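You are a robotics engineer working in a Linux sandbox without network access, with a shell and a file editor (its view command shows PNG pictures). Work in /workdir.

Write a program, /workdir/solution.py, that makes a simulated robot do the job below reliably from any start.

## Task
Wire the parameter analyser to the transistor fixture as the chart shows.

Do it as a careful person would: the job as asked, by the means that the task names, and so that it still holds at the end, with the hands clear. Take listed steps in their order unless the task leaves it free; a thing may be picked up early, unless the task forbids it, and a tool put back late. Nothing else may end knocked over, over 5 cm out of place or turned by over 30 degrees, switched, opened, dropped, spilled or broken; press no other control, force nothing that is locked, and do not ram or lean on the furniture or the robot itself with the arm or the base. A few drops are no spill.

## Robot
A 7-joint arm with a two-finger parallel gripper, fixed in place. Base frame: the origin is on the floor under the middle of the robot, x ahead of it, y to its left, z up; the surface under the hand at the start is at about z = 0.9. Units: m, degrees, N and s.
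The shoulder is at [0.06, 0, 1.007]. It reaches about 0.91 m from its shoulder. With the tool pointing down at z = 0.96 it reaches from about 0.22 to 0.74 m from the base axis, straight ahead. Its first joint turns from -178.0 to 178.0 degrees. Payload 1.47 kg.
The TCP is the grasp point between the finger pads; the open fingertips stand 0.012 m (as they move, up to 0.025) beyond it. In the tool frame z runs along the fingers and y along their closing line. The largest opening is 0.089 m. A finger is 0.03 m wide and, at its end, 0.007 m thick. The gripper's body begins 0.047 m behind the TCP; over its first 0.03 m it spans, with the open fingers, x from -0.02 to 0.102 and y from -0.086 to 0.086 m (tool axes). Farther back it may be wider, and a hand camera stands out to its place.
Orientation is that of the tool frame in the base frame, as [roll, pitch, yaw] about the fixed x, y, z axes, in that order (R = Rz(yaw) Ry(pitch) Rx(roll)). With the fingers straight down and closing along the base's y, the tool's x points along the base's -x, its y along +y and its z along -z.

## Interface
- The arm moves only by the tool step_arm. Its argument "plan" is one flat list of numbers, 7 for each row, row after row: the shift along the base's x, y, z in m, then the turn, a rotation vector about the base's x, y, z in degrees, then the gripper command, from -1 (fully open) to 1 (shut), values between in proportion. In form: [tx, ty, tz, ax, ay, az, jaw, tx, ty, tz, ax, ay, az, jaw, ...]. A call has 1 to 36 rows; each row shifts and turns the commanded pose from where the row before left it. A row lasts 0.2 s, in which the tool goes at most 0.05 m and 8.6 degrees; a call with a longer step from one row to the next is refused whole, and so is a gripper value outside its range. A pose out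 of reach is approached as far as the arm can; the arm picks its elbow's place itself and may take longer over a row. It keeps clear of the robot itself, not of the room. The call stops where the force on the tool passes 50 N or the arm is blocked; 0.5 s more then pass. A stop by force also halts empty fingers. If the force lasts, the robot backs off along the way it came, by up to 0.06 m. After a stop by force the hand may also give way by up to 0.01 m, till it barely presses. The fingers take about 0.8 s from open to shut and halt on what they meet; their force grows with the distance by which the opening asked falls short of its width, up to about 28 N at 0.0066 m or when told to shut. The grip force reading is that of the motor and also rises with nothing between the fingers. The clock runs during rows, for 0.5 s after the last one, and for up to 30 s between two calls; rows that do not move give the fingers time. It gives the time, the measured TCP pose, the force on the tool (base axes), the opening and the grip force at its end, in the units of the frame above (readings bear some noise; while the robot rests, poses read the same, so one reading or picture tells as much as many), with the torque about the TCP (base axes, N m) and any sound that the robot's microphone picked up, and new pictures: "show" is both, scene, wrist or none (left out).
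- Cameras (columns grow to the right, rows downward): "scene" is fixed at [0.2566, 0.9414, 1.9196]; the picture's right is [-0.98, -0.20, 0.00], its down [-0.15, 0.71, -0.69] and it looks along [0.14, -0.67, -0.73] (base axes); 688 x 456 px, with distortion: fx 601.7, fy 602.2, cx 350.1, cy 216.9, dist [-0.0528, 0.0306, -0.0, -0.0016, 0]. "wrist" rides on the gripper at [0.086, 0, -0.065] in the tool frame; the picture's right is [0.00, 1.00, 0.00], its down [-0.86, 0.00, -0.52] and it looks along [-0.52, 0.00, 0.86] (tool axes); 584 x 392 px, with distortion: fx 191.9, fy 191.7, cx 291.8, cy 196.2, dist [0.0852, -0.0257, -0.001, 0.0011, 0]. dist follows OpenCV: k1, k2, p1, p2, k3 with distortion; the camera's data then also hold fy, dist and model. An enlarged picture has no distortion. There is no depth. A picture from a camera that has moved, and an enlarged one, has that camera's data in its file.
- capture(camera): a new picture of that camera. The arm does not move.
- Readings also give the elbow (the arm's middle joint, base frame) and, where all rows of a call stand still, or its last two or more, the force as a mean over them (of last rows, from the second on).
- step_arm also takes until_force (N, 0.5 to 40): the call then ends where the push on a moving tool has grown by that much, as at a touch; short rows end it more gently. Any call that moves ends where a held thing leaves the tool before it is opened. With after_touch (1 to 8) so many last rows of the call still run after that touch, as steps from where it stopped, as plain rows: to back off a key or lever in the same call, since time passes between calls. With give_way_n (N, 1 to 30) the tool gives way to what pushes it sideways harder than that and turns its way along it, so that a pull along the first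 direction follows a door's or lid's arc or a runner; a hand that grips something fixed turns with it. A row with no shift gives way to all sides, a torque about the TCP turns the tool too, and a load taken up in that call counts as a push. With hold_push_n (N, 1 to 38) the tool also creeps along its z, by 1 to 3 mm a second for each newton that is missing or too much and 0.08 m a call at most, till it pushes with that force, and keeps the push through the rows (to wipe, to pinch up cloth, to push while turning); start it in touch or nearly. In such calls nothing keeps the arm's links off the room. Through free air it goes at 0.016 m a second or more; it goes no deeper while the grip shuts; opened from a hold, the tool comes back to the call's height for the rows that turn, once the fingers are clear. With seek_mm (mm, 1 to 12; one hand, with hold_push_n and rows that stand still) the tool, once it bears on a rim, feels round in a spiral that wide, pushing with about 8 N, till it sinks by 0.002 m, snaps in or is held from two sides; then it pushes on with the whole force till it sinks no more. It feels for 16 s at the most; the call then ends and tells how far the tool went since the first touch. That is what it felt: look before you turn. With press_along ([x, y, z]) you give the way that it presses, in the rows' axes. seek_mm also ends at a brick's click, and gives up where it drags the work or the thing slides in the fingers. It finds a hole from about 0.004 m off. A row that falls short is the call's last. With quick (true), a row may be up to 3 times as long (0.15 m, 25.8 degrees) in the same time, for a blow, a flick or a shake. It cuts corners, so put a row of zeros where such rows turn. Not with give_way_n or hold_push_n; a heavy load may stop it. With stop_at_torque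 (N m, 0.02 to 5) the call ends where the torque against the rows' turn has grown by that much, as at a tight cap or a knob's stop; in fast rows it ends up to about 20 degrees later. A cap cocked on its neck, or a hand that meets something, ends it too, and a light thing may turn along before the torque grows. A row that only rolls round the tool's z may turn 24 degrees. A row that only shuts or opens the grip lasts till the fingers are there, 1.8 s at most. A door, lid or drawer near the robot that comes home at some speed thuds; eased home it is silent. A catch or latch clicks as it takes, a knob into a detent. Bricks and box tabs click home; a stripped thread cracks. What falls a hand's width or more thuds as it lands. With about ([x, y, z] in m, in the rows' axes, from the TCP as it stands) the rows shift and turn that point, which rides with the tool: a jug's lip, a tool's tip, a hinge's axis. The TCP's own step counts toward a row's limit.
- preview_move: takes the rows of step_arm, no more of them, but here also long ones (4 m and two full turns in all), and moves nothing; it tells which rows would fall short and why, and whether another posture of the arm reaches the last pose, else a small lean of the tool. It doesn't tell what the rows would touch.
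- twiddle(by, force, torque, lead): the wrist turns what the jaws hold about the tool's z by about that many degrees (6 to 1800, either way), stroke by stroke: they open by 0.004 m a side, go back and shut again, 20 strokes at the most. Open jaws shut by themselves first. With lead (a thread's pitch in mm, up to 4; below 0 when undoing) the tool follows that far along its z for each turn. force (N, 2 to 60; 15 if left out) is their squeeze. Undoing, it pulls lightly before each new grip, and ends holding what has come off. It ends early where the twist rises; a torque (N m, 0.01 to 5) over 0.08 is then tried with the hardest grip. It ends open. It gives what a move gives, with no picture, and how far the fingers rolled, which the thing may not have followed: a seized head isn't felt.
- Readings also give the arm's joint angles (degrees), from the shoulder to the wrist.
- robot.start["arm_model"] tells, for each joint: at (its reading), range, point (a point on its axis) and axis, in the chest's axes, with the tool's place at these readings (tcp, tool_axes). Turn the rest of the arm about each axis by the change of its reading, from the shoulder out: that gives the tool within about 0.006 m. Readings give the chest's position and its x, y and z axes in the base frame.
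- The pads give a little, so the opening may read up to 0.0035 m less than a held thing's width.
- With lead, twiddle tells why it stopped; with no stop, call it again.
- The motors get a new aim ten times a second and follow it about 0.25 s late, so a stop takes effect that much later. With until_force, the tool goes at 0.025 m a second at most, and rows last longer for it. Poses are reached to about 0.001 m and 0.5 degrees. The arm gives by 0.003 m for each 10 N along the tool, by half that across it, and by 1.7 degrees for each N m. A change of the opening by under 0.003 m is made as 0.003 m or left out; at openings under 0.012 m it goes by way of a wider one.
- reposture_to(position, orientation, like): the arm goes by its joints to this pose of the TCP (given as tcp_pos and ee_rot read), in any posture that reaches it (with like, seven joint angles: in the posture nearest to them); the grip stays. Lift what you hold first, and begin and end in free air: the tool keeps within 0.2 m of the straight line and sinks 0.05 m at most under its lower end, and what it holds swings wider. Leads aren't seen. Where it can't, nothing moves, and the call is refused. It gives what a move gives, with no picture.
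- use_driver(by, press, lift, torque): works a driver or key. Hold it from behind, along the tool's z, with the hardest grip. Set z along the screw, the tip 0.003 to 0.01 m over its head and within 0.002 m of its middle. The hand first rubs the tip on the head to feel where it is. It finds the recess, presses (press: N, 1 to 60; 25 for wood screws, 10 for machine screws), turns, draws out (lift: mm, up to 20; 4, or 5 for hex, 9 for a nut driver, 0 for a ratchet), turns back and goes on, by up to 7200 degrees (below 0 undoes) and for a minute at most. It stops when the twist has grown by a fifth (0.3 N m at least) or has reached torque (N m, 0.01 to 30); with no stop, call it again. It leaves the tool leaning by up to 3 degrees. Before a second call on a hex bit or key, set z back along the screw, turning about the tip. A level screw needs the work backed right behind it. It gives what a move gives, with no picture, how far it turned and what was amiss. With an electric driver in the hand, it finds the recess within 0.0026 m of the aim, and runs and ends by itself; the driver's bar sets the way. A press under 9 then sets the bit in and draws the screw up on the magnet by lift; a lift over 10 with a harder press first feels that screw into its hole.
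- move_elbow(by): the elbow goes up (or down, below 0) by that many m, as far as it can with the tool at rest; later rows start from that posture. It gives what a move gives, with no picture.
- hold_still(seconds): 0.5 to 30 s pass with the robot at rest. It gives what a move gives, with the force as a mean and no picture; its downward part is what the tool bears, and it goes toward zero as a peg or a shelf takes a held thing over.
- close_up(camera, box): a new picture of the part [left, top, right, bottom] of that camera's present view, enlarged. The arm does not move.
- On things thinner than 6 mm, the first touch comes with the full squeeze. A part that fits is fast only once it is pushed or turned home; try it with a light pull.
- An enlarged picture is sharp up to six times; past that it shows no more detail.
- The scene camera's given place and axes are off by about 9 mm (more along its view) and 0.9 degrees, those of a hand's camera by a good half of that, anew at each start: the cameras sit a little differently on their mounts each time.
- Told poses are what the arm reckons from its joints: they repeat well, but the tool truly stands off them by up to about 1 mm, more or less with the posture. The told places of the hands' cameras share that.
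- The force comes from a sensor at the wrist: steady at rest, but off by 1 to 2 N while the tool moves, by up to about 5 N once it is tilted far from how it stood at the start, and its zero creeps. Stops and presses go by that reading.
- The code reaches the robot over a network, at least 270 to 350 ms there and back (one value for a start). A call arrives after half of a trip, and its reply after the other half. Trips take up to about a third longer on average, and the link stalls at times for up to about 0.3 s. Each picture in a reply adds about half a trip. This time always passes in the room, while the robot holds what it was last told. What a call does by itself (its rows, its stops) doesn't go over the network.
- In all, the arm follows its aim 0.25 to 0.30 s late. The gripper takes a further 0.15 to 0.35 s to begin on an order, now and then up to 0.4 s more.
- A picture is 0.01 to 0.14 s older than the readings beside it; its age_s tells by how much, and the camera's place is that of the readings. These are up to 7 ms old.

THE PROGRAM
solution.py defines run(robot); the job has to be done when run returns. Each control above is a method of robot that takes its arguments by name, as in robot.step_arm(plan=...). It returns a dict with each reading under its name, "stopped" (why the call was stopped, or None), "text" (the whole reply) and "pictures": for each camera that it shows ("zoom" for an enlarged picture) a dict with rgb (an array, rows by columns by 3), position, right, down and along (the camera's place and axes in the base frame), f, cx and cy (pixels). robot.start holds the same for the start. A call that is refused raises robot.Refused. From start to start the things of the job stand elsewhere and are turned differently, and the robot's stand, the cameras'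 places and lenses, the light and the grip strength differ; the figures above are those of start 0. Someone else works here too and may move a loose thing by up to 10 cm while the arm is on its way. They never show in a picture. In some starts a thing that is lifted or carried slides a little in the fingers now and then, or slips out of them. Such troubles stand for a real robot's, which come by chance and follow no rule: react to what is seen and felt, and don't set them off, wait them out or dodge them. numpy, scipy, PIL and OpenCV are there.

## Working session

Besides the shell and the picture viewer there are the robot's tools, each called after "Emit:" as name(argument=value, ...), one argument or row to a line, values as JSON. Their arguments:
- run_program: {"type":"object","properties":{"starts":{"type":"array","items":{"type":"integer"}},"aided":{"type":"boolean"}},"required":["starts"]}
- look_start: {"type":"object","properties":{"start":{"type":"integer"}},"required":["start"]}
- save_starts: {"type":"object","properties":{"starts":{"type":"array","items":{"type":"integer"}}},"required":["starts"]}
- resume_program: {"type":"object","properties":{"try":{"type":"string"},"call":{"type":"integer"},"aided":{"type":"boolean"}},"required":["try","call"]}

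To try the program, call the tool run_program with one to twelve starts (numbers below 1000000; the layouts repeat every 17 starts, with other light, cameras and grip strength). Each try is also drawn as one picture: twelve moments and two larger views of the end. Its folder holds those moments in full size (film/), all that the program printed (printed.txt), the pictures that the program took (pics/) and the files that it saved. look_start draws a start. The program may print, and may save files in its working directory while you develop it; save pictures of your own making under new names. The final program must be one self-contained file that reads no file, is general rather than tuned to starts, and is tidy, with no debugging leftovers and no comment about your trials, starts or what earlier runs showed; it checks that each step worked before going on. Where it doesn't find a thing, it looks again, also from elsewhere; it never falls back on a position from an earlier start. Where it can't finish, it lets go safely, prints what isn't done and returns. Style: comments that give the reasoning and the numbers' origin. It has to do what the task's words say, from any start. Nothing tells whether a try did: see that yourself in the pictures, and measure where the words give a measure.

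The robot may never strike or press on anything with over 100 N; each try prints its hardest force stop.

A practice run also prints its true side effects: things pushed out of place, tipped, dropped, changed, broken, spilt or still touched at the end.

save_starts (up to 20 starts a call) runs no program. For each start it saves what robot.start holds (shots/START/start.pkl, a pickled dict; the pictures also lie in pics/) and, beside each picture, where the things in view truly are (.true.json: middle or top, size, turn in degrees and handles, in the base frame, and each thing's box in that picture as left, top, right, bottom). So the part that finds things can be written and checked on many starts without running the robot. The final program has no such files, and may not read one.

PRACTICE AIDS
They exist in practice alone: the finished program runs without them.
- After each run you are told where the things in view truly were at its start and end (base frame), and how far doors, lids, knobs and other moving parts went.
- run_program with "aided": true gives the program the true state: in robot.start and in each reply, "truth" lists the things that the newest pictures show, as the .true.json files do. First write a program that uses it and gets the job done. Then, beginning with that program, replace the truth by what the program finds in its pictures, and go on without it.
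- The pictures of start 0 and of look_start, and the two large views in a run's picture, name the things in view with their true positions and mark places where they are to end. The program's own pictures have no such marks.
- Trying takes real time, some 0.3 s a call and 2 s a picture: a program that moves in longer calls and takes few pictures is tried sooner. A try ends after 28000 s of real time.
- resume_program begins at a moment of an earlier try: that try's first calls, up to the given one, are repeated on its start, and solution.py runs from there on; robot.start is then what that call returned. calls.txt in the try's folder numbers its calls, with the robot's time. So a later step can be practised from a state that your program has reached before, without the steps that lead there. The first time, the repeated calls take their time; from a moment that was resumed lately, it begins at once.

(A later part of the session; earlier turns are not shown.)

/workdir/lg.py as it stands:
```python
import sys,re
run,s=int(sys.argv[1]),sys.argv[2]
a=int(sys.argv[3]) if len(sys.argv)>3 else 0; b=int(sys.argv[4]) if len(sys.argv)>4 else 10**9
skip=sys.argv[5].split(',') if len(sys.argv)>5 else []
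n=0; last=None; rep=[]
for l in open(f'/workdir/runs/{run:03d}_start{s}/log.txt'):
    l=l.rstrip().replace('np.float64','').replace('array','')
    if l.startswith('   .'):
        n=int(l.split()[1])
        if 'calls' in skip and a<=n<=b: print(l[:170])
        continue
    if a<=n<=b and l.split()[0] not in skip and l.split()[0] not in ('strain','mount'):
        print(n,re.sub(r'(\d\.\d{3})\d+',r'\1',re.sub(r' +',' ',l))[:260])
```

Emit:
run_program(
  starts=[0,10,11,14],
)

```text
start 0: the program ran to its end; ended at 235 s after 134 calls; force stops 0; side effects: none; picture: runs/031_start0/film.png
truly, at the start (base frame, m): red lead middle [0.335, -0.083, 0.902]; red plug middle [0.328, 0.249, 0.906], turned 1.0 degrees; red plug middle [0.341, -0.415, 0.906], turned -179.0 degrees; orange lead middle [0.477, -0.117, 0.902]; orange plug middle [0.453, 0.214, 0.906], turned 4.0 degrees; orange plug middle [0.498, -0.448, 0.906], turned -176.0 degrees; blue lead middle [0.288, -0.068, 0.902]; blue plug middle [0.29, 0.265, 0.906], turned -1.0 degrees; blue plug middle [0.283, -0.399, 0.906], turned 179.0 degrees; green lead middle [0.396, 0.073, 0.903]; green plug middle [0.355, 0.392, 0.906], turned -11.0 degrees; green plug middle [0.422, -0.252, 0.906], turned -174.0 degrees; yellow lead middle [0.56, 0.053, 0.903]; yellow plug middle [0.582, 0.384, 0.906], turned -3.0 degrees; yellow plug middle [0.546, -0.276, 0.906], turned -178.0 degrees; black lead middle [0.384, -0.002, 0.902]
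truly, at the end (base frame, m): red lead middle [0.335, -0.083, 0.902]; red plug middle [0.328, 0.249, 0.906], turned 1.0 degrees; red plug middle [0.341, -0.415, 0.906], turned -179.0 degrees; orange lead middle [0.477, -0.117, 0.902]; orange plug middle [0.453, 0.214, 0.906], turned 4.0 degrees; orange plug middle [0.498, -0.448, 0.906], turned -176.0 degrees; blue lead middle [0.483, -0.004, 0.929]; blue plug middle [0.294, 0.257, 0.907], turned 23.0 degrees; blue plug middle [0.634, -0.211, 0.969], turned 120.0 degrees; green lead middle [0.396, 0.072, 0.903]; green plug middle [0.355, 0.392, 0.906], turned -11.0 degrees; green plug middle [0.422, -0.252, 0.906], turned -174.0 degrees; yellow lead middle [0.556, 0.054, 0.903]; yellow plug middle [0.582, 0.384, 0.906], turned -3.0 degrees; yellow plug middle [0.546, -0.277, 0.906], turned -178.0 degrees; black lead middle [0.384, -0.002, 0.902]

start 10: the program ran to its end; ended at 256 s after 152 calls; force stops 0; side effects: none; picture: runs/031_start10/film.png
truly, at the start (base frame, m): red lead middle [0.317, 0.044, 0.903]; red plug middle [0.28, 0.374, 0.906], turned 6.0 degrees; red plug middle [0.351, -0.286, 0.906], turned -176.0 degrees; orange lead middle [0.435, -0.097, 0.902]; orange plug middle [0.441, 0.234, 0.906], turned -1.0 degrees; orange plug middle [0.425, -0.429, 0.906], turned 179.0 degrees; blue lead middle [0.331, -0.005, 0.902]; blue plug middle [0.342, 0.315, 0.906], turned 4.0 degrees; blue plug middle [0.307, -0.322, 0.906], turned -172.0 degrees; green lead middle [0.408, 0.008, 0.903]; green plug middle [0.406, 0.339, 0.906], turned 2.0 degrees; green plug middle [0.373, -0.322, 0.907], turned 168.0 degrees; yellow lead middle [0.597, -0.082, 0.902]; yellow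 plug middle [0.541, 0.245, 0.906], turned 10.0 degrees; yellow plug middle [0.656, -0.409, 0.907], turned -170.0 degrees; black lead middle [0.384, -0.097, 0.902]
truly, at the end (base frame, m): red lead middle [0.366, 0.052, 0.904]; red plug middle [0.288, 0.359, 0.906], turned 31.0 degrees; red plug middle [0.351, -0.275, 0.906], turned 179.0 degrees; orange lead middle [0.435, -0.097, 0.902]; orange plug middle [0.441, 0.234, 0.906], turned -1.0 degrees; orange plug middle [0.425, -0.429, 0.906], turned 179.0 degrees; blue lead middle [0.502, 0.0, 0.925]; blue plug middle [0.357, 0.269, 0.906], turned 13.0 degrees; blue plug middle [0.625, -0.197, 0.969], turned 126.0 degrees; green lead middle [0.408, 0.008, 0.903]; green plug middle [0.406, 0.339, 0.906], turned 2.0 degrees; green plug middle [0.373, -0.322, 0.907], turned 168.0 degrees; yellow lead middle [0.548, -0.069, 0.902]; yellow plug middle [0.541, 0.245, 0.906], turned 10.0 degrees; yellow plug middle [0.578, -0.378, 0.906], turned -163.0 degrees; black lead middle [0.384, -0.097, 0.902]

start 11: the program ran to its end; ended at 243 s after 133 calls; force stops 0; side effects: none; picture: runs/031_start11/film.png
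truly, at the start (base frame, m): red lead middle [0.374, 0.103, 0.902]; red plug middle [0.386, 0.435, 0.906], turned -2.0 degrees; red plug middle [0.362, -0.229, 0.906], turned 178.0 degrees; orange lead middle [0.499, -0.032, 0.902]; orange plug middle [0.494, 0.298, 0.906], turned -7.0 degrees; orange plug middle [0.503, -0.363, 0.906], turned -179.0 degrees; blue lead middle [0.332, 0.026, 0.902]; blue plug middle [0.329, 0.358, 0.906], turned 0.0 degrees; blue plug middle [0.332, -0.306, 0.906], turned -180.0 degrees; green lead middle [0.489, 0.058, 0.904]; green plug middle [0.477, 0.387, 0.906], turned -1.0 degrees; green plug middle [0.477, -0.269, 0.906], turned 180.0 degrees; yellow lead middle [0.631, -0.056, 0.902]; yellow plug middle [0.597, 0.274, 0.906], turned 6.0 degrees; yellow plug middle [0.668, -0.386, 0.906], turned -174.0 degrees; black lead middle [0.481, 0.111, 0.904]
truly, at the end (base frame, m): red lead middle [0.374, 0.103, 0.902]; red plug middle [0.386, 0.435, 0.906], turned -2.0 degrees; red plug middle [0.362, -0.229, 0.906], turned 178.0 degrees; orange lead middle [0.499, -0.032, 0.902]; orange plug middle [0.494, 0.298, 0.906], turned -7.0 degrees; orange plug middle [0.503, -0.363, 0.906], turned -179.0 degrees; blue lead middle [0.562, 0.081, 0.935]; blue plug middle [0.359, 0.321, 0.906], turned 41.0 degrees; blue plug middle [0.675, -0.143, 0.968], turned 124.0 degrees; green lead middle [0.489, 0.058, 0.904]; green plug middle [0.477, 0.387, 0.906], turned -1.0 degrees; green plug middle [0.477, -0.269, 0.906], turned 180.0 degrees; yellow lead middle [0.596, -0.043, 0.902]; yellow plug middle [0.597, 0.274, 0.906], turned 6.0 degrees; yellow plug middle [0.638, -0.355, 0.906], turned -158.0 degrees; black lead middle [0.481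, 0.111, 0.904]

start 14: the program ran to its end; ended at 380 s after 217 calls; force stops 0; side effects: none; picture: runs/031_start14/film.png
truly, at the start (base frame, m): red lead middle [0.38, 0.038, 0.902]; red plug middle [0.385, 0.371, 0.906], turned -1.0 degrees; red plug middle [0.376, -0.293, 0.906], turned 179.0 degrees; orange lead middle [0.501, -0.05, 0.902]; orange plug middle [0.517, 0.281, 0.906], turned -4.0 degrees; orange plug middle [0.483, -0.382, 0.906], turned 177.0 degrees; blue lead middle [0.347, -0.003, 0.902]; blue plug middle [0.346, 0.329, 0.906], turned 0.0 degrees; blue plug middle [0.344, -0.335, 0.906], turned 180.0 degrees; green lead middle [0.487, 0.116, 0.902]; green plug middle [0.521, 0.446, 0.906], turned -4.0 degrees; green plug middle [0.453, -0.214, 0.906], turned 174.0 degrees; yellow lead middle [0.65, -0.013, 0.902]; yellow plug middle [0.596, 0.314, 0.906], turned 10.0 degrees; yellow plug middle [0.706, -0.341, 0.908], turned -171.0 degrees; black lead middle [0.464, 0.043, 0.902]
truly, at the end (base frame, m): red lead middle [0.38, 0.038, 0.902]; red plug middle [0.385, 0.371, 0.906], turned -1.0 degrees; red plug middle [0.376, -0.293, 0.906], turned 179.0 degrees; orange lead middle [0.501, -0.05, 0.902]; orange plug middle [0.517, 0.281, 0.906], turned -4.0 degrees; orange plug middle [0.483, -0.382, 0.906], turned 177.0 degrees; blue lead middle [0.55, 0.057, 0.924]; blue plug middle [0.363, 0.313, 0.906], turned 40.0 degrees; blue plug middle [0.677, -0.143, 0.969], turned 118.0 degrees; green lead middle [0.487, 0.116, 0.902]; green plug middle [0.521, 0.446, 0.906], turned -4.0 degrees; green plug middle [0.453, -0.214, 0.906], turned 174.0 degrees; yellow lead middle [0.62, -0.013, 0.902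]; yellow plug middle [0.596, 0.314, 0.906], turned 10.0 degrees; yellow plug middle [0.63, -0.342, 0.908], turned -176.0 degrees; black lead middle [0.464, 0.043, 0.902]
```

```bash
cd /workdir; for s in 0 10 11 14; do echo "### $s"; python3 lg.py 31 $s 45 999 rough,others,close,landed,tip,boxes,hover,go,ease,push,take,width,handle,beside | cut -c1-110; done; python3 lg.py 31 10 50 100 | cut -c1-120;  python3 lg.py 31 14 50 165 | cut -c1-120
```

```text
### 0
82 in front [0.98 1. ]
82 ===== slide [-0.015 -0.015] 0
105 measured fixture [ 0.609 -0.208 0.956 0.589 -0.003] 0.838
108 ===== slide [0.01 0.01] 0
127 measured fixture [ 0.632 -0.211 0.955 1.273 -0.000] 0.948
130 moved [ 0.007 -0.001 -0.000 1.313 -0.000]
### 10
92 measured fixture [ 0.680 -0.209 0.955 8.416 -0.002] 0.795
98 in front [0.836 1. ]
98 ===== slide [-0.015 -0.015] 0
126 ===== slide [0.01 0.01] 0
145 measured fixture [ 0.625 -0.197 0.955 6.454 -0.006] 0.900
148 moved [ 0.010 -0.001 -0.000 5.283 -0.005]
### 11
79 measured fixture [ 0.696 -0.152 0.955 6.935 0.000] 0.796
85 in front [1. 1.]
85 ===== slide [-0.015 -0.015] 0
107 ===== slide [0.01 0.01] 0
126 measured fixture [ 0.674 -0.141 0.955 3.928 -0.007] 0.836
129 moved [ 0.010 0.000 -0.000 3.271 -0.007]
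### 14
99 measured fixture [ 0.730 -0.137 0.955 6.903 -0.000] 0.804
102 TROUBLE the fixture is stuck
103 ===== slide [0.03 0.085] 15
113 unseen
122 measured fixture [ 0.729 -0.133 0.955 6.060 -0.001] 0.941
125 TROUBLE the fixture did not tip
126 ===== slide [0.03 0.085] 15
136 unseen
144 measured fixture [ 0.729 -0.131 0.955 5.540 -0.001] 0.930
147 TROUBLE the fixture did not tip
148 ===== slide [0.03 0.085] 15
166 TROUBLE the fixture did not tip
167 ===== slide [-0.015 -0.015] 0
195 ===== slide [0.01 0.01] 0
213 moved [ 0.012 -0.000 -0.002 0.340 -0.015]
57 handle 0.013 [-1.4 -1.5 -0.3]
59 go miss [65.1 1.3] tipped 12.9 hand 16.9 yaw -7.6 load [15.5 -2.7 0.1] w 0.013
61 go miss [64.9 1.4] tipped 15.1 hand 19.6 yaw -7.7 load [22.2 -6.2 -4.6] w 0.013
63 go miss [58.2 4.5] tipped 15.0 hand 19.4 yaw -6.1 load [19.1 -2.8 -2.5] w 0.013
65 go miss [52.1 6.8] tipped 15.0 hand 19.3 yaw -4.7 load [20. -2.5 -3.2] w 0.013
67 go miss [45.6 8.6] tipped 14.9 hand 19.4 yaw -3.3 load [18.8 -0.2 -2.7] w 0.013
69 go miss [40.8 9.4] tipped 15.1 hand 19.6 yaw -2.6 load [18.8 0. -2.4] w 0.013
71 go miss [34.7 8.9] tipped 15.1 hand 19.5 yaw -2.6 load [18.6 0. -2.2] w 0.013
73 go miss [27.5 9. ] tipped 14.9 hand 19.4 yaw -2.6 load [17.5 -0.1 -2. ] w 0.013
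75 go miss [22.1 9.4] tipped 15.1 hand 19.5 yaw -2.5 load [19.2 -1.2 -2.1] w 0.013
77 go miss [14.8 9.6] tipped 14.9 hand 19.4 yaw -2.3 load [18.1 -0.5 -1.4] w 0.013
79 go miss [ 9.6 10.8] tipped 14.9 hand 19.6 yaw -1.5 load [18.5 -0.3 -1.5] w 0.013
81 go miss [ 3.7 11. ] tipped 15.1 hand 19.6 yaw -1.4 load [19.5 -1.6 -2. ] w 0.013
83 go miss [-0.7 12.1] tipped 15.0 hand 19.3 yaw -0.7 load [18.5 -0.2 -1.6] w 0.013
84 ease [-1.9 -2.9 -2.4]
85 ease [-3. -1.4 0.2]
85 ease [-3. -1.4 0.2]
92 measured fixture [ 0.680 -0.209 0.955 8.416 -0.002] 0.795
98 in front [0.836 1. ]
98 ===== slide [-0.015 -0.015] 0
57 handle 0.013 [-1.5 -0.2 0.2]
59 go miss [57.2 -0.7] tipped 13.3 hand 18.6 yaw -12.2 load [16.7 -2.1 -0.4] w 0.013
61 go miss [41. 8.3] tipped 8.2 hand 19.0 yaw -5.3 load [5.9 2.1 5.2] w 0.013
63 go miss [40.9 8.2] tipped 10.5 hand 15.8 yaw -5.5 load [13.7 3. 3.5] w 0.014
65 go miss [40.7 7.7] tipped 13.3 hand 19.4 yaw -5.6 load [19.5 0. -1. ] w 0.013
67 go miss [23.2 14.3] tipped 8.7 hand 12.8 yaw 1.2 load [7.7 7.1 9.2] w 0.014
69 go miss [23.5 13.4] tipped 11.2 hand 16.3 yaw 1.0 load [13.2 7.7 3.5] w 0.013
71 go miss [23.3 12.9] tipped 13.3 hand 19.2 yaw 1.0 load [17.2 8.1 -0.5] w 0.013
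73 go miss [22.7 12.2] tipped 14.9 hand 21.3 yaw 1.0 load [21.4 8.9 -3.8] w 0.013
75 go miss [11.8 7.3] tipped 13.6 hand 19.6 yaw 1.1 load [17.7 6.6 -0.2] w 0.013
77 go miss [11.6 7.2] tipped 14.4 hand 20.7 yaw 1.1 load [20.8 9.2 -3.7] w 0.013
79 go miss [11.6 7.2] tipped 14.4 hand 20.8 yaw 1.1 load [20.8 9.1 -3.8] w 0.012
81 go miss [11.9 7. ] tipped 14.8 hand 21.0 yaw 1.1 load [21.6 9.7 -4.6] w 0.012
83 go miss [11.8 7. ] tipped 14.7 hand 21.1 yaw 1.1 load [22.3 10.7 -6.1] w 0.012
85 go miss [11.8 6.9] tipped 14.9 hand 21.3 yaw 1.1 load [23.9 12.4 -8.6] w 0.012
87 go miss [11.7 6.9] tipped 14.9 hand 21.3 yaw 1.1 load [24.6 13.1 -9.7] w 0.012
89 go miss [11.9 6.8] tipped 15.3 hand 21.5 yaw 1.1 load [ 25.3 15.4 -11.1] w 0.012
90 ease [17.2 -9.5 1.8]
91 ease [ 3.5 -4.7 2.7]
92 ease [ 1.6 -3. 2. ]
99 measured fixture [ 0.730 -0.137 0.955 6.903 -0.000] 0.804
102 TROUBLE the fixture is stuck
103 ===== slide [0.03 0.085] 15
107 handle 0.013 [-1. -1.7 0.6]
109 go miss [-8.7 -4.9] tipped 14.2 hand 18.0 yaw -4.7 load [18.6 0.1 -0.2] w 0.013
111 go miss [-8.6 -4.8] tipped 10.4 hand 13.3 yaw -4.6 load [6. 6.9 7.1] w 0.014
113 unseen
113 go miss [-4.7 -8.8] tipped 4.9 hand 5.9 yaw -4.6 load [ 0.7 8.4 14.9] w 0.016
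114 ease [-5.1 0.4 3.4]
115 ease [-3.3 0.1 1.9]
115 ease [-3.3 0.1 1.9]
122 measured fixture [ 0.729 -0.133 0.955 6.060 -0.001] 0.941
125 TROUBLE the fixture did not tip
126 ===== slide [0.03 0.085] 15
130 handle 0.013 [ 0.2 -0.2 0. ]
132 go miss [-7.8 -9.1] tipped 13.5 hand 17.7 yaw -5.5 load [16.3 -0.5 1. ] w 0.013
134 go miss [-7.7 -8.8] tipped 10.2 hand 13.6 yaw -5.3 load [4.9 5.3 8. ] w 0.014
136 unseen
136 go miss [ -3.5 -11.5] tipped 5.0 hand 6.5 yaw -5.3 load [-0.3 8.8 16. ] w 0.016
137 ease [-2.6 0.1 2.7]
137 ease [-2.6 0.1 2.7]
137 ease [-2.6 0.1 2.7]
144 measured fixture [ 0.729 -0.131 0.955 5.540 -0.001] 0.930
147 TROUBLE the fixture did not tip
148 ===== slide [0.03 0.085] 15
152 handle 0.013 [-2.6 -0.8 0.6]
154 go miss [ -6.9 -11.5] tipped 13.3 hand 18.5 yaw -6.1 load [16.3 0.6 0.4] w 0.013
156 go miss [ -6.6 -11.4] tipped 11.4 hand 15.7 yaw -6.0 load [7.2 6.6 5.4] w 0.014
158 go miss [ -6.5 -12.8] tipped 4.9 hand 8.9 yaw -5.7 load [ 2.3 10.3 13.1] w 0.016
159 ease [-7.8 -0.7 0.6]
160 ease [-3.9 -0.7 0.1]
160 ease [-3.9 -0.7 0.1]
```

```bash
cd /workdir && ls && wc -l src/*.py && cat mk.sh
```

```text
__pycache__
ba1.py
dv.py
e_cord.py
e_free.py
e_lift.py
e_main.py
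e_pad.py
e_peel.py
e_res.py
e_step.py
e_survey.py
e_tip.py
e_under.py
exp1.py
exp2.py
exp3.py
exp4.py
exp5.py
k2.py
kin.py
lg.py
lib.py
m1.py
m2.py
m3.py
mk.sh
mont.py
old_f_work.py
old_g_free_prop.py
old_h_free_one.py
old_h_free_two.py
pics
runs
shots
solution.py
src
start0
t1.py
t2.py
t_find.py
v
  131 src/a_geometry.py
  204 src/b_arm.py
  183 src/c_boxes.py
  123 src/d_bench.py
   27 src/dev.py
  151 src/e_plugs.py
  258 src/f_handle.py
  141 src/g_wire.py
  175 src/h_free.py
 1393 total
#!/bin/sh
# usage: mk.sh [experiment.py]  (dev build) ; mk.sh final
cd /workdir
if [ "$1" = final ]; then cat src/[a-z]_*.py > solution.py; else cat src/[a-z]_*.py src/dev.py $1 > solution.py; fi
python3 -m py_compile solution.py && wc -l solution.py
```

```bash
cd /workdir && cat src/a_geometry.py src/b_arm.py
```

```text
"""Wire the parameter analyser to the transistor fixture as the wiring chart shows."""
from itertools import product

import cv2
import numpy as np
from scipy import ndimage
from scipy.optimize import least_squares, linear_sum_assignment
from scipy.spatial.transform import Rotation

UP = np.array([0.0, 0.0, 1.0])
MAX_OPENING = 0.089


class Trouble(Exception):
    """A step did not work; the text says which."""


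# ---------------------------------------------------------------- geometry

def heading(azimuth):
    """The level unit vector at this azimuth (degrees from the base's x)."""
    return np.array([np.cos(np.radians(azimuth)), np.sin(np.radians(azimuth)), 0.0])


def azimuth_of(vector):
    return float(np.degrees(np.arctan2(vector[1], vector[0])))


def wrap(angle):
    return (angle + 180.0) % 360.0 - 180.0


def turn(axis, angle):
    return Rotation.from_rotvec(np.asarray(axis, float) * angle, degrees=True).as_matrix()


def lean(azimuth, tilt):
    """Tool axes with the camera's side toward the azimuth and the fingers tilted that way."""
    a, t = heading(azimuth), np.radians(tilt)
    z = a * np.sin(t) - UP * np.cos(t)
    x = a * np.cos(t) + UP * np.sin(t)
    return np.column_stack([x, np.cross(z, x), z])


def level_grid(centre, azimuth, half_length, half_width, cell):
    """Points of a level patch, laid out as seen from above with the azimuth at the top."""
    rows, columns = (int(round(h / cell)) for h in (half_length, half_width))
    ahead = -cell * np.arange(-rows, rows + 1)[:, None, None]
    left = -cell * np.arange(-columns, columns + 1)[None, :, None]
    return centre + ahead * heading(azimuth) + left * heading(azimuth + 90)


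def grid_point(grid, row, column):
    return grid[0, 0] + row * (grid[1, 0] - grid[0, 0]) + column * (grid[0, 1] - grid[0, 0])


def peak(score):
    """Row, column (to a part of a cell, by a parabola) and value of a map's highest point."""
    i, j = np.unravel_index(np.argmax(score), score.shape)

    def offset(line, k):
        if not 0 < k < len(line) - 1:
            return 0.0
        bend = line[k - 1] - 2 * line[k] + line[k + 1]
        return 0.5 * (line[k - 1] - line[k + 1]) / bend if bend < 0 else 0.0

    return i + offset(score[:, j], i), j + offset(score[i], j), float(score[i, j])


def correlate(image, template, mask=None):
    """Normalised correlation; flat places, where it is undefined, count as no match."""
    score = cv2.matchTemplate(np.float32(image), np.float32(template), cv2.TM_CCOEFF_NORMED,
                              mask=None if mask is None else np.float32(mask))
    return np.where(np.abs(np.nan_to_num(score, nan=9.0)) <= 1.001, score, 0.0)


# ---------------------------------------------------------------- cameras

# The hand camera's place and axes (right, down, along) in the tool frame, from the data sheet.
CAMERA_PLACE = np.array([0.0861, 0.0, -0.0655])
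CAMERA_SQUINT = 31.12
CAMERA_AXES = turn([0, 1, 0], -CAMERA_SQUINT) @ turn(UP, 90)


class View:
    """A picture with its camera. mount is the true camera's shift and turn from the told one."""

    def __init__(self, picture, mount=np.zeros(6)):
        self.picture = picture
        self.rgb = picture["rgb"]
        self.focal = np.array([picture["f"], picture.get("fy", picture["f"])])
        self.middle = np.array([picture["cx"], picture["cy"]])
        self.dist = np.array(picture.get("dist", np.zeros(5)), float)
        told = np.column_stack([picture["right"], picture["down"], picture["along"]])
        told = Rotation.from_matrix(told).as_matrix()
        self.place = picture["position"] + told @ mount[:3]
        self.axes = told @ Rotation.from_rotvec(mount[3:]).as_matrix()
        # The told camera pose is steadier than the TCP reading, so it serves as the tool's pose.
        self.tool_axes = told @ CAMERA_AXES.T
        self.tcp = picture["position"] - self.tool_axes @ CAMERA_PLACE

    def project(self, points):
        local = (np.asarray(points) - self.place) @ self.axes
        depth = np.maximum(local[..., 2], 1e-6)
        x, y = local[..., 0] / depth, local[..., 1] / depth
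        k1, k2, p1, p2, _ = self.dist
        r2 = x * x + y * y
        scale = 1 + k1 * r2 + k2 * r2 * r2
        bent = np.stack([x * scale + 2 * p1 * x * y + p2 * (r2 + 2 * x * x),
                         y * scale + p1 * (r2 + 2 * y * y) + 2 * p2 * x * y], -1)
        # Beyond the picture's corners the distortion polynomial folds back.
        return np.where((r2 < 3.2)[..., None], bent * self.focal + self.middle, -1000.0)

    def ray(self, pixel):
        flat = (np.asarray(pixel, float) - self.middle) / self.focal
        x, y = cv2.undistortPoints(flat.reshape(1, 1, 2), np.eye(3), self.dist).ravel()
        return self.axes @ np.array([x, y, 1.0])

    def on_plane(self, pixel, point, normal=UP):
        ray = self.ray(pixel)
        return self.place + ray * ((point - self.place) @ normal) / (ray @ normal)

    def sample(self, points):
        """The colours seen at a grid of points, and which of them lie in the picture."""
        pixels = np.float32(self.project(points))
        limit = np.array(self.rgb.shape[1::-1]) - 2
        colours = cv2.remap(self.rgb, pixels[..., 0], pixels[..., 1], cv2.INTER_CUBIC,
                            borderMode=cv2.BORDER_REPLICATE)
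        return np.float32(colours), ((pixels >= 1) & (pixels <= limit)).all(-1)


# ---------------------------------------------------------------- the arm

class Arm:
    """Moves the tool through absolute poses; keeps the commanded pose, which the rows shift."""

    def __init__(self, robot):
        self.robot = robot
        self.reply = robot.start
        self.lens = robot.start["pictures"]["wrist"]
        self.mount = np.zeros(6)
        self.opening = robot.start["gripper_width"]
        self.heard = ""
        self.take_reading()

    def take_reading(self):
        self.place, self.axes = self.tcp, self.tool_axes

    @property
    def tcp(self):
        return np.array(self.reply["tcp_pos"])

    @property
    def tool_axes(self):
        return Rotation.from_euler("xyz", self.reply["ee_rot"], degrees=True).as_matrix()

    @property
    def force(self):
        return np.array(self.reply["wrist_force"])

    @property
    def width(self):
        return self.reply["gripper_width"]

    @property
    def joints(self):
        return np.array(self.reply["joint angles"])

    def send(self, rows, **options):
        """Run rows of (shift, turn); True if they all ran."""
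        jaw = float(np.clip(1 - 2 * self.opening / MAX_OPENING, -1, 1))
        for first in range(0, len(rows), 36):
            part = rows[first:first + 36]
            plan = [float(number) for row in part for number in (*row, jaw)]
            self.reply = self.robot.step_arm(plan=plan, **options)
            self.heard += str(self.reply.get("heard") or "")
            for row in part:
                self.place = self.place + row[:3]
                self.axes = Rotation.from_rotvec(row[3:], degrees=True).as_matrix() @ self.axes
            # Rows that fall short are not reported as a stop, but leave the tool elsewhere too.
            if self.reply["stopped"] or "out of reach" in self.reply["text"] or np.linalg.norm(self.tcp - self.place) > 0.04:
                self.take_reading()
                return False
        return True

    def move(self, *poses, step=0.04, **options):
        """Go straight from pose to pose (place, axes); True if nothing stopped the arm."""
        rows, place, axes = [], self.place, self.axes
        for next_place, next_axes in poses:
            shift = next_place - place
            rotation = Rotation.from_matrix(next_axes @ axes.T).as_rotvec(degrees=True)
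            count = int(np.ceil(max(np.linalg.norm(shift) / step, np.linalg.norm(rotation) / 8, 1)))
            rows += [np.r_[shift, rotation] / count] * count
            place, axes = next_place, next_axes
        return self.send(rows, **options)

    def shift(self, by, **options):
        return self.move((self.place + by, self.axes), **options)

    def grip(self, opening, **options):
        self.opening = opening
        self.send([np.zeros(6)], **options)

    def reposture(self, place, axes, joints):
        """Go by the joints, which also undoes any twisted posture; True if the arm could."""
        angles = Rotation.from_matrix(axes).as_euler("xyz", degrees=True)
        try:
            self.reply = self.robot.reposture_to(position=[float(v) for v in place],
                                                 orientation=[float(v) for v in angles],
                                                 like=[float(v) for v in joints])
        except self.robot.Refused:
            return False
        self.take_reading()
        return not self.reply["stopped"]

    def look(self):
        return View(self.robot.capture(camera="wrist")["pictures"]["wrist"], self.mount)

    def expected_view(self):
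        """The hand camera as it stands now, for aiming a close-up."""
        right, down, along = (self.tool_axes @ CAMERA_AXES).T
        place = self.tcp + self.tool_axes @ CAMERA_PLACE
        return View(dict(self.lens, position=place, right=right, down=down, along=along), self.mount)

    def look_at(self, points):
        """A close-up that holds these points, at most six times enlarged (no sharper beyond)."""
        pixels = self.expected_view().project(np.reshape(points, (-1, 3)))
        size = np.array(self.lens["rgb"].shape[1::-1], float)
        low, high = np.clip(pixels.min(0), 0, size), np.clip(pixels.max(0), 0, size)
        half = size / 2 * max(((high - low) / size).max(), 1 / 6)
        middle = np.clip((low + high) / 2, half, size - half)
        box = [int(round(v)) for v in (*(middle - half), *(middle + half))]
        return View(self.robot.close_up(camera="wrist", box=box)["pictures"]["zoom"], self.mount)


def camera_pose(place, azimuth, tilt):
    """The tool pose that puts the hand camera here, looking tilt degrees from straight down."""
    axes = lean(azimuth, tilt + CAMERA_SQUINT)
    return place - axes @ CAMERA_PLACE, axes


def hand_blocks(opening):
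    """The hand as blocks (x, y and z ranges in the tool frame), measured from pictures of it."""
    w = opening / 2
    finger = [(-0.016, 0.016, w, w + 0.007, -0.021, 0.024),
              (-0.008, 0.008, w, w + 0.014, -0.021, 0.013),
              (-0.014, 0.014, w, w + 0.018, -0.030, -0.016),
              (-0.007, 0.007, w, w + 0.035, -0.046, -0.028),
              (-0.008, 0.008, w, w + 0.053, -0.068, -0.042)]
    body = [(-0.025, 0.025, -0.053, 0.053, -0.080, -0.047),
            (-0.038, 0.038, -0.053, 0.053, -0.155, -0.080),
            (-0.058, -0.035, -0.013, 0.013, -0.126, -0.086),
            (0.020, 0.102, -0.020, 0.020, -0.095, -0.050),
            (-0.050, 0.050, -0.050, 0.050, -0.300, -0.155)]
    return finger + [(x0, x1, -y1, -y0, z0, z1) for x0, x1, y0, y1, z0, z1 in finger] + body


def block_points(block, spacing):
    spans = [np.linspace(low, high, int((high - low) / spacing) + 2) for low, high in np.reshape(block, (3, 2))]
    return np.stack(np.meshgrid(*spans), -1).reshape(-1, 3)


# The camera mast on the robot's own stand, and how far the elbow's middle must keep from it.
MAST, MAST_CLEARANCE = np.array([-0.095, 0.16]), 0.125


class Chain:
    """The arm's joints, to foresee the postures that a path will bring."""

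    def __init__(self, start):
        model = start["arm_model"]
        chest, chest_axes = np.array(start["chest position"]), np.array(start["chest axes"]).T
        self.zero, self.limits = np.array(model["at"]), np.array(model["range"])
        self.points = chest + np.array(model["point"]) @ chest_axes.T
        self.directions = np.array(model["axis"]) @ chest_axes.T
        self.tcp = chest + chest_axes @ model["tcp"]
        self.axes = chest_axes @ np.array(model["tool_axes"]).T

    def forward(self, joints):
        turns = Rotation.from_rotvec(self.directions * (joints - self.zero)[:, None], degrees=True).as_matrix()
        rotation, shift, points, directions = np.eye(3), np.zeros(3), [], []
        for point, direction, own in zip(self.points, self.directions, turns):
            points.append(rotation @ point + shift)
            directions.append(rotation @ direction)
            rotation = rotation @ own
            shift = points[-1] - rotation @ point
        return rotation @ self.tcp + shift, rotation @ self.axes, np.array(points), np.array(directions)

    def reach(self, joints, place, axes):
        """The joints for a pose by the least motion, which is how the arm chooses too; or None."""
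        for _ in range(25):
            tcp, tool, points, directions = self.forward(joints)
            error = np.r_[place - tcp, Rotation.from_matrix(axes @ tool.T).as_rotvec()]
            if np.abs(error).max() < 0.001:
                return joints
            jacobian = np.vstack([np.cross(directions, tcp - points).T, directions.T])
            change = jacobian.T @ np.linalg.solve(jacobian @ jacobian.T + 1e-4 * np.eye(6), error)
            joints = joints + np.degrees(change) * min(1.0, 0.3 / np.abs(change).max())
        return None

    def strain(self, joints, poses, floor):
        """How awkward the way through these poses is: under 1 it is safe, and 0 is easy."""
        worst = 0.0
        for place, axes in poses:
            tcp, tool = self.forward(joints)[:2]
            rotation = Rotation.from_matrix(axes @ tool.T).as_rotvec()
            count = int(max(np.linalg.norm(place - tcp) / 0.06, np.linalg.norm(rotation) / 0.25)) + 1
            for part in np.arange(1, count + 1) / count:
                joints = self.reach(joints, tcp + part * (place - tcp),
                                    Rotation.from_rotvec(part * rotation).as_matrix() @ tool)
                if joints is None:
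                    return np.inf
                elbow = self.forward(joints)[2][2:4]
                margin = np.minimum(joints - self.limits[:, 0], self.limits[:, 1] - joints).min()
                worst = max(worst, 1 - (margin - 6) / 24, 1 - (elbow[:, 2].min() - floor - 0.17) / 0.1,
                            1 - (np.linalg.norm(elbow[:, :2] - MAST, axis=1).min() - MAST_CLEARANCE) / 0.05)
        return worst

    def best_posture(self, poses, floor):
        """The strain and the joints of the best elbow swing to begin these poses with."""
        place, axes = poses[0]
        bearing = azimuth_of(place)
        roll = wrap(bearing - azimuth_of(axes[:, 0]))
        best = (np.inf, None)
        for swing in (0, 25, -25, 50, -50, 80, -80):
            joints = self.reach(np.array([bearing + swing, -30, -swing, 100, 0, 80, roll]), place, axes)
            if joints is not None:
                strain = self.strain(joints, poses, floor) + abs(swing) / 500
                if strain < best[0]:
                    best = (strain, joints)
            if best[0] < 0.25:
                break
        return best
```

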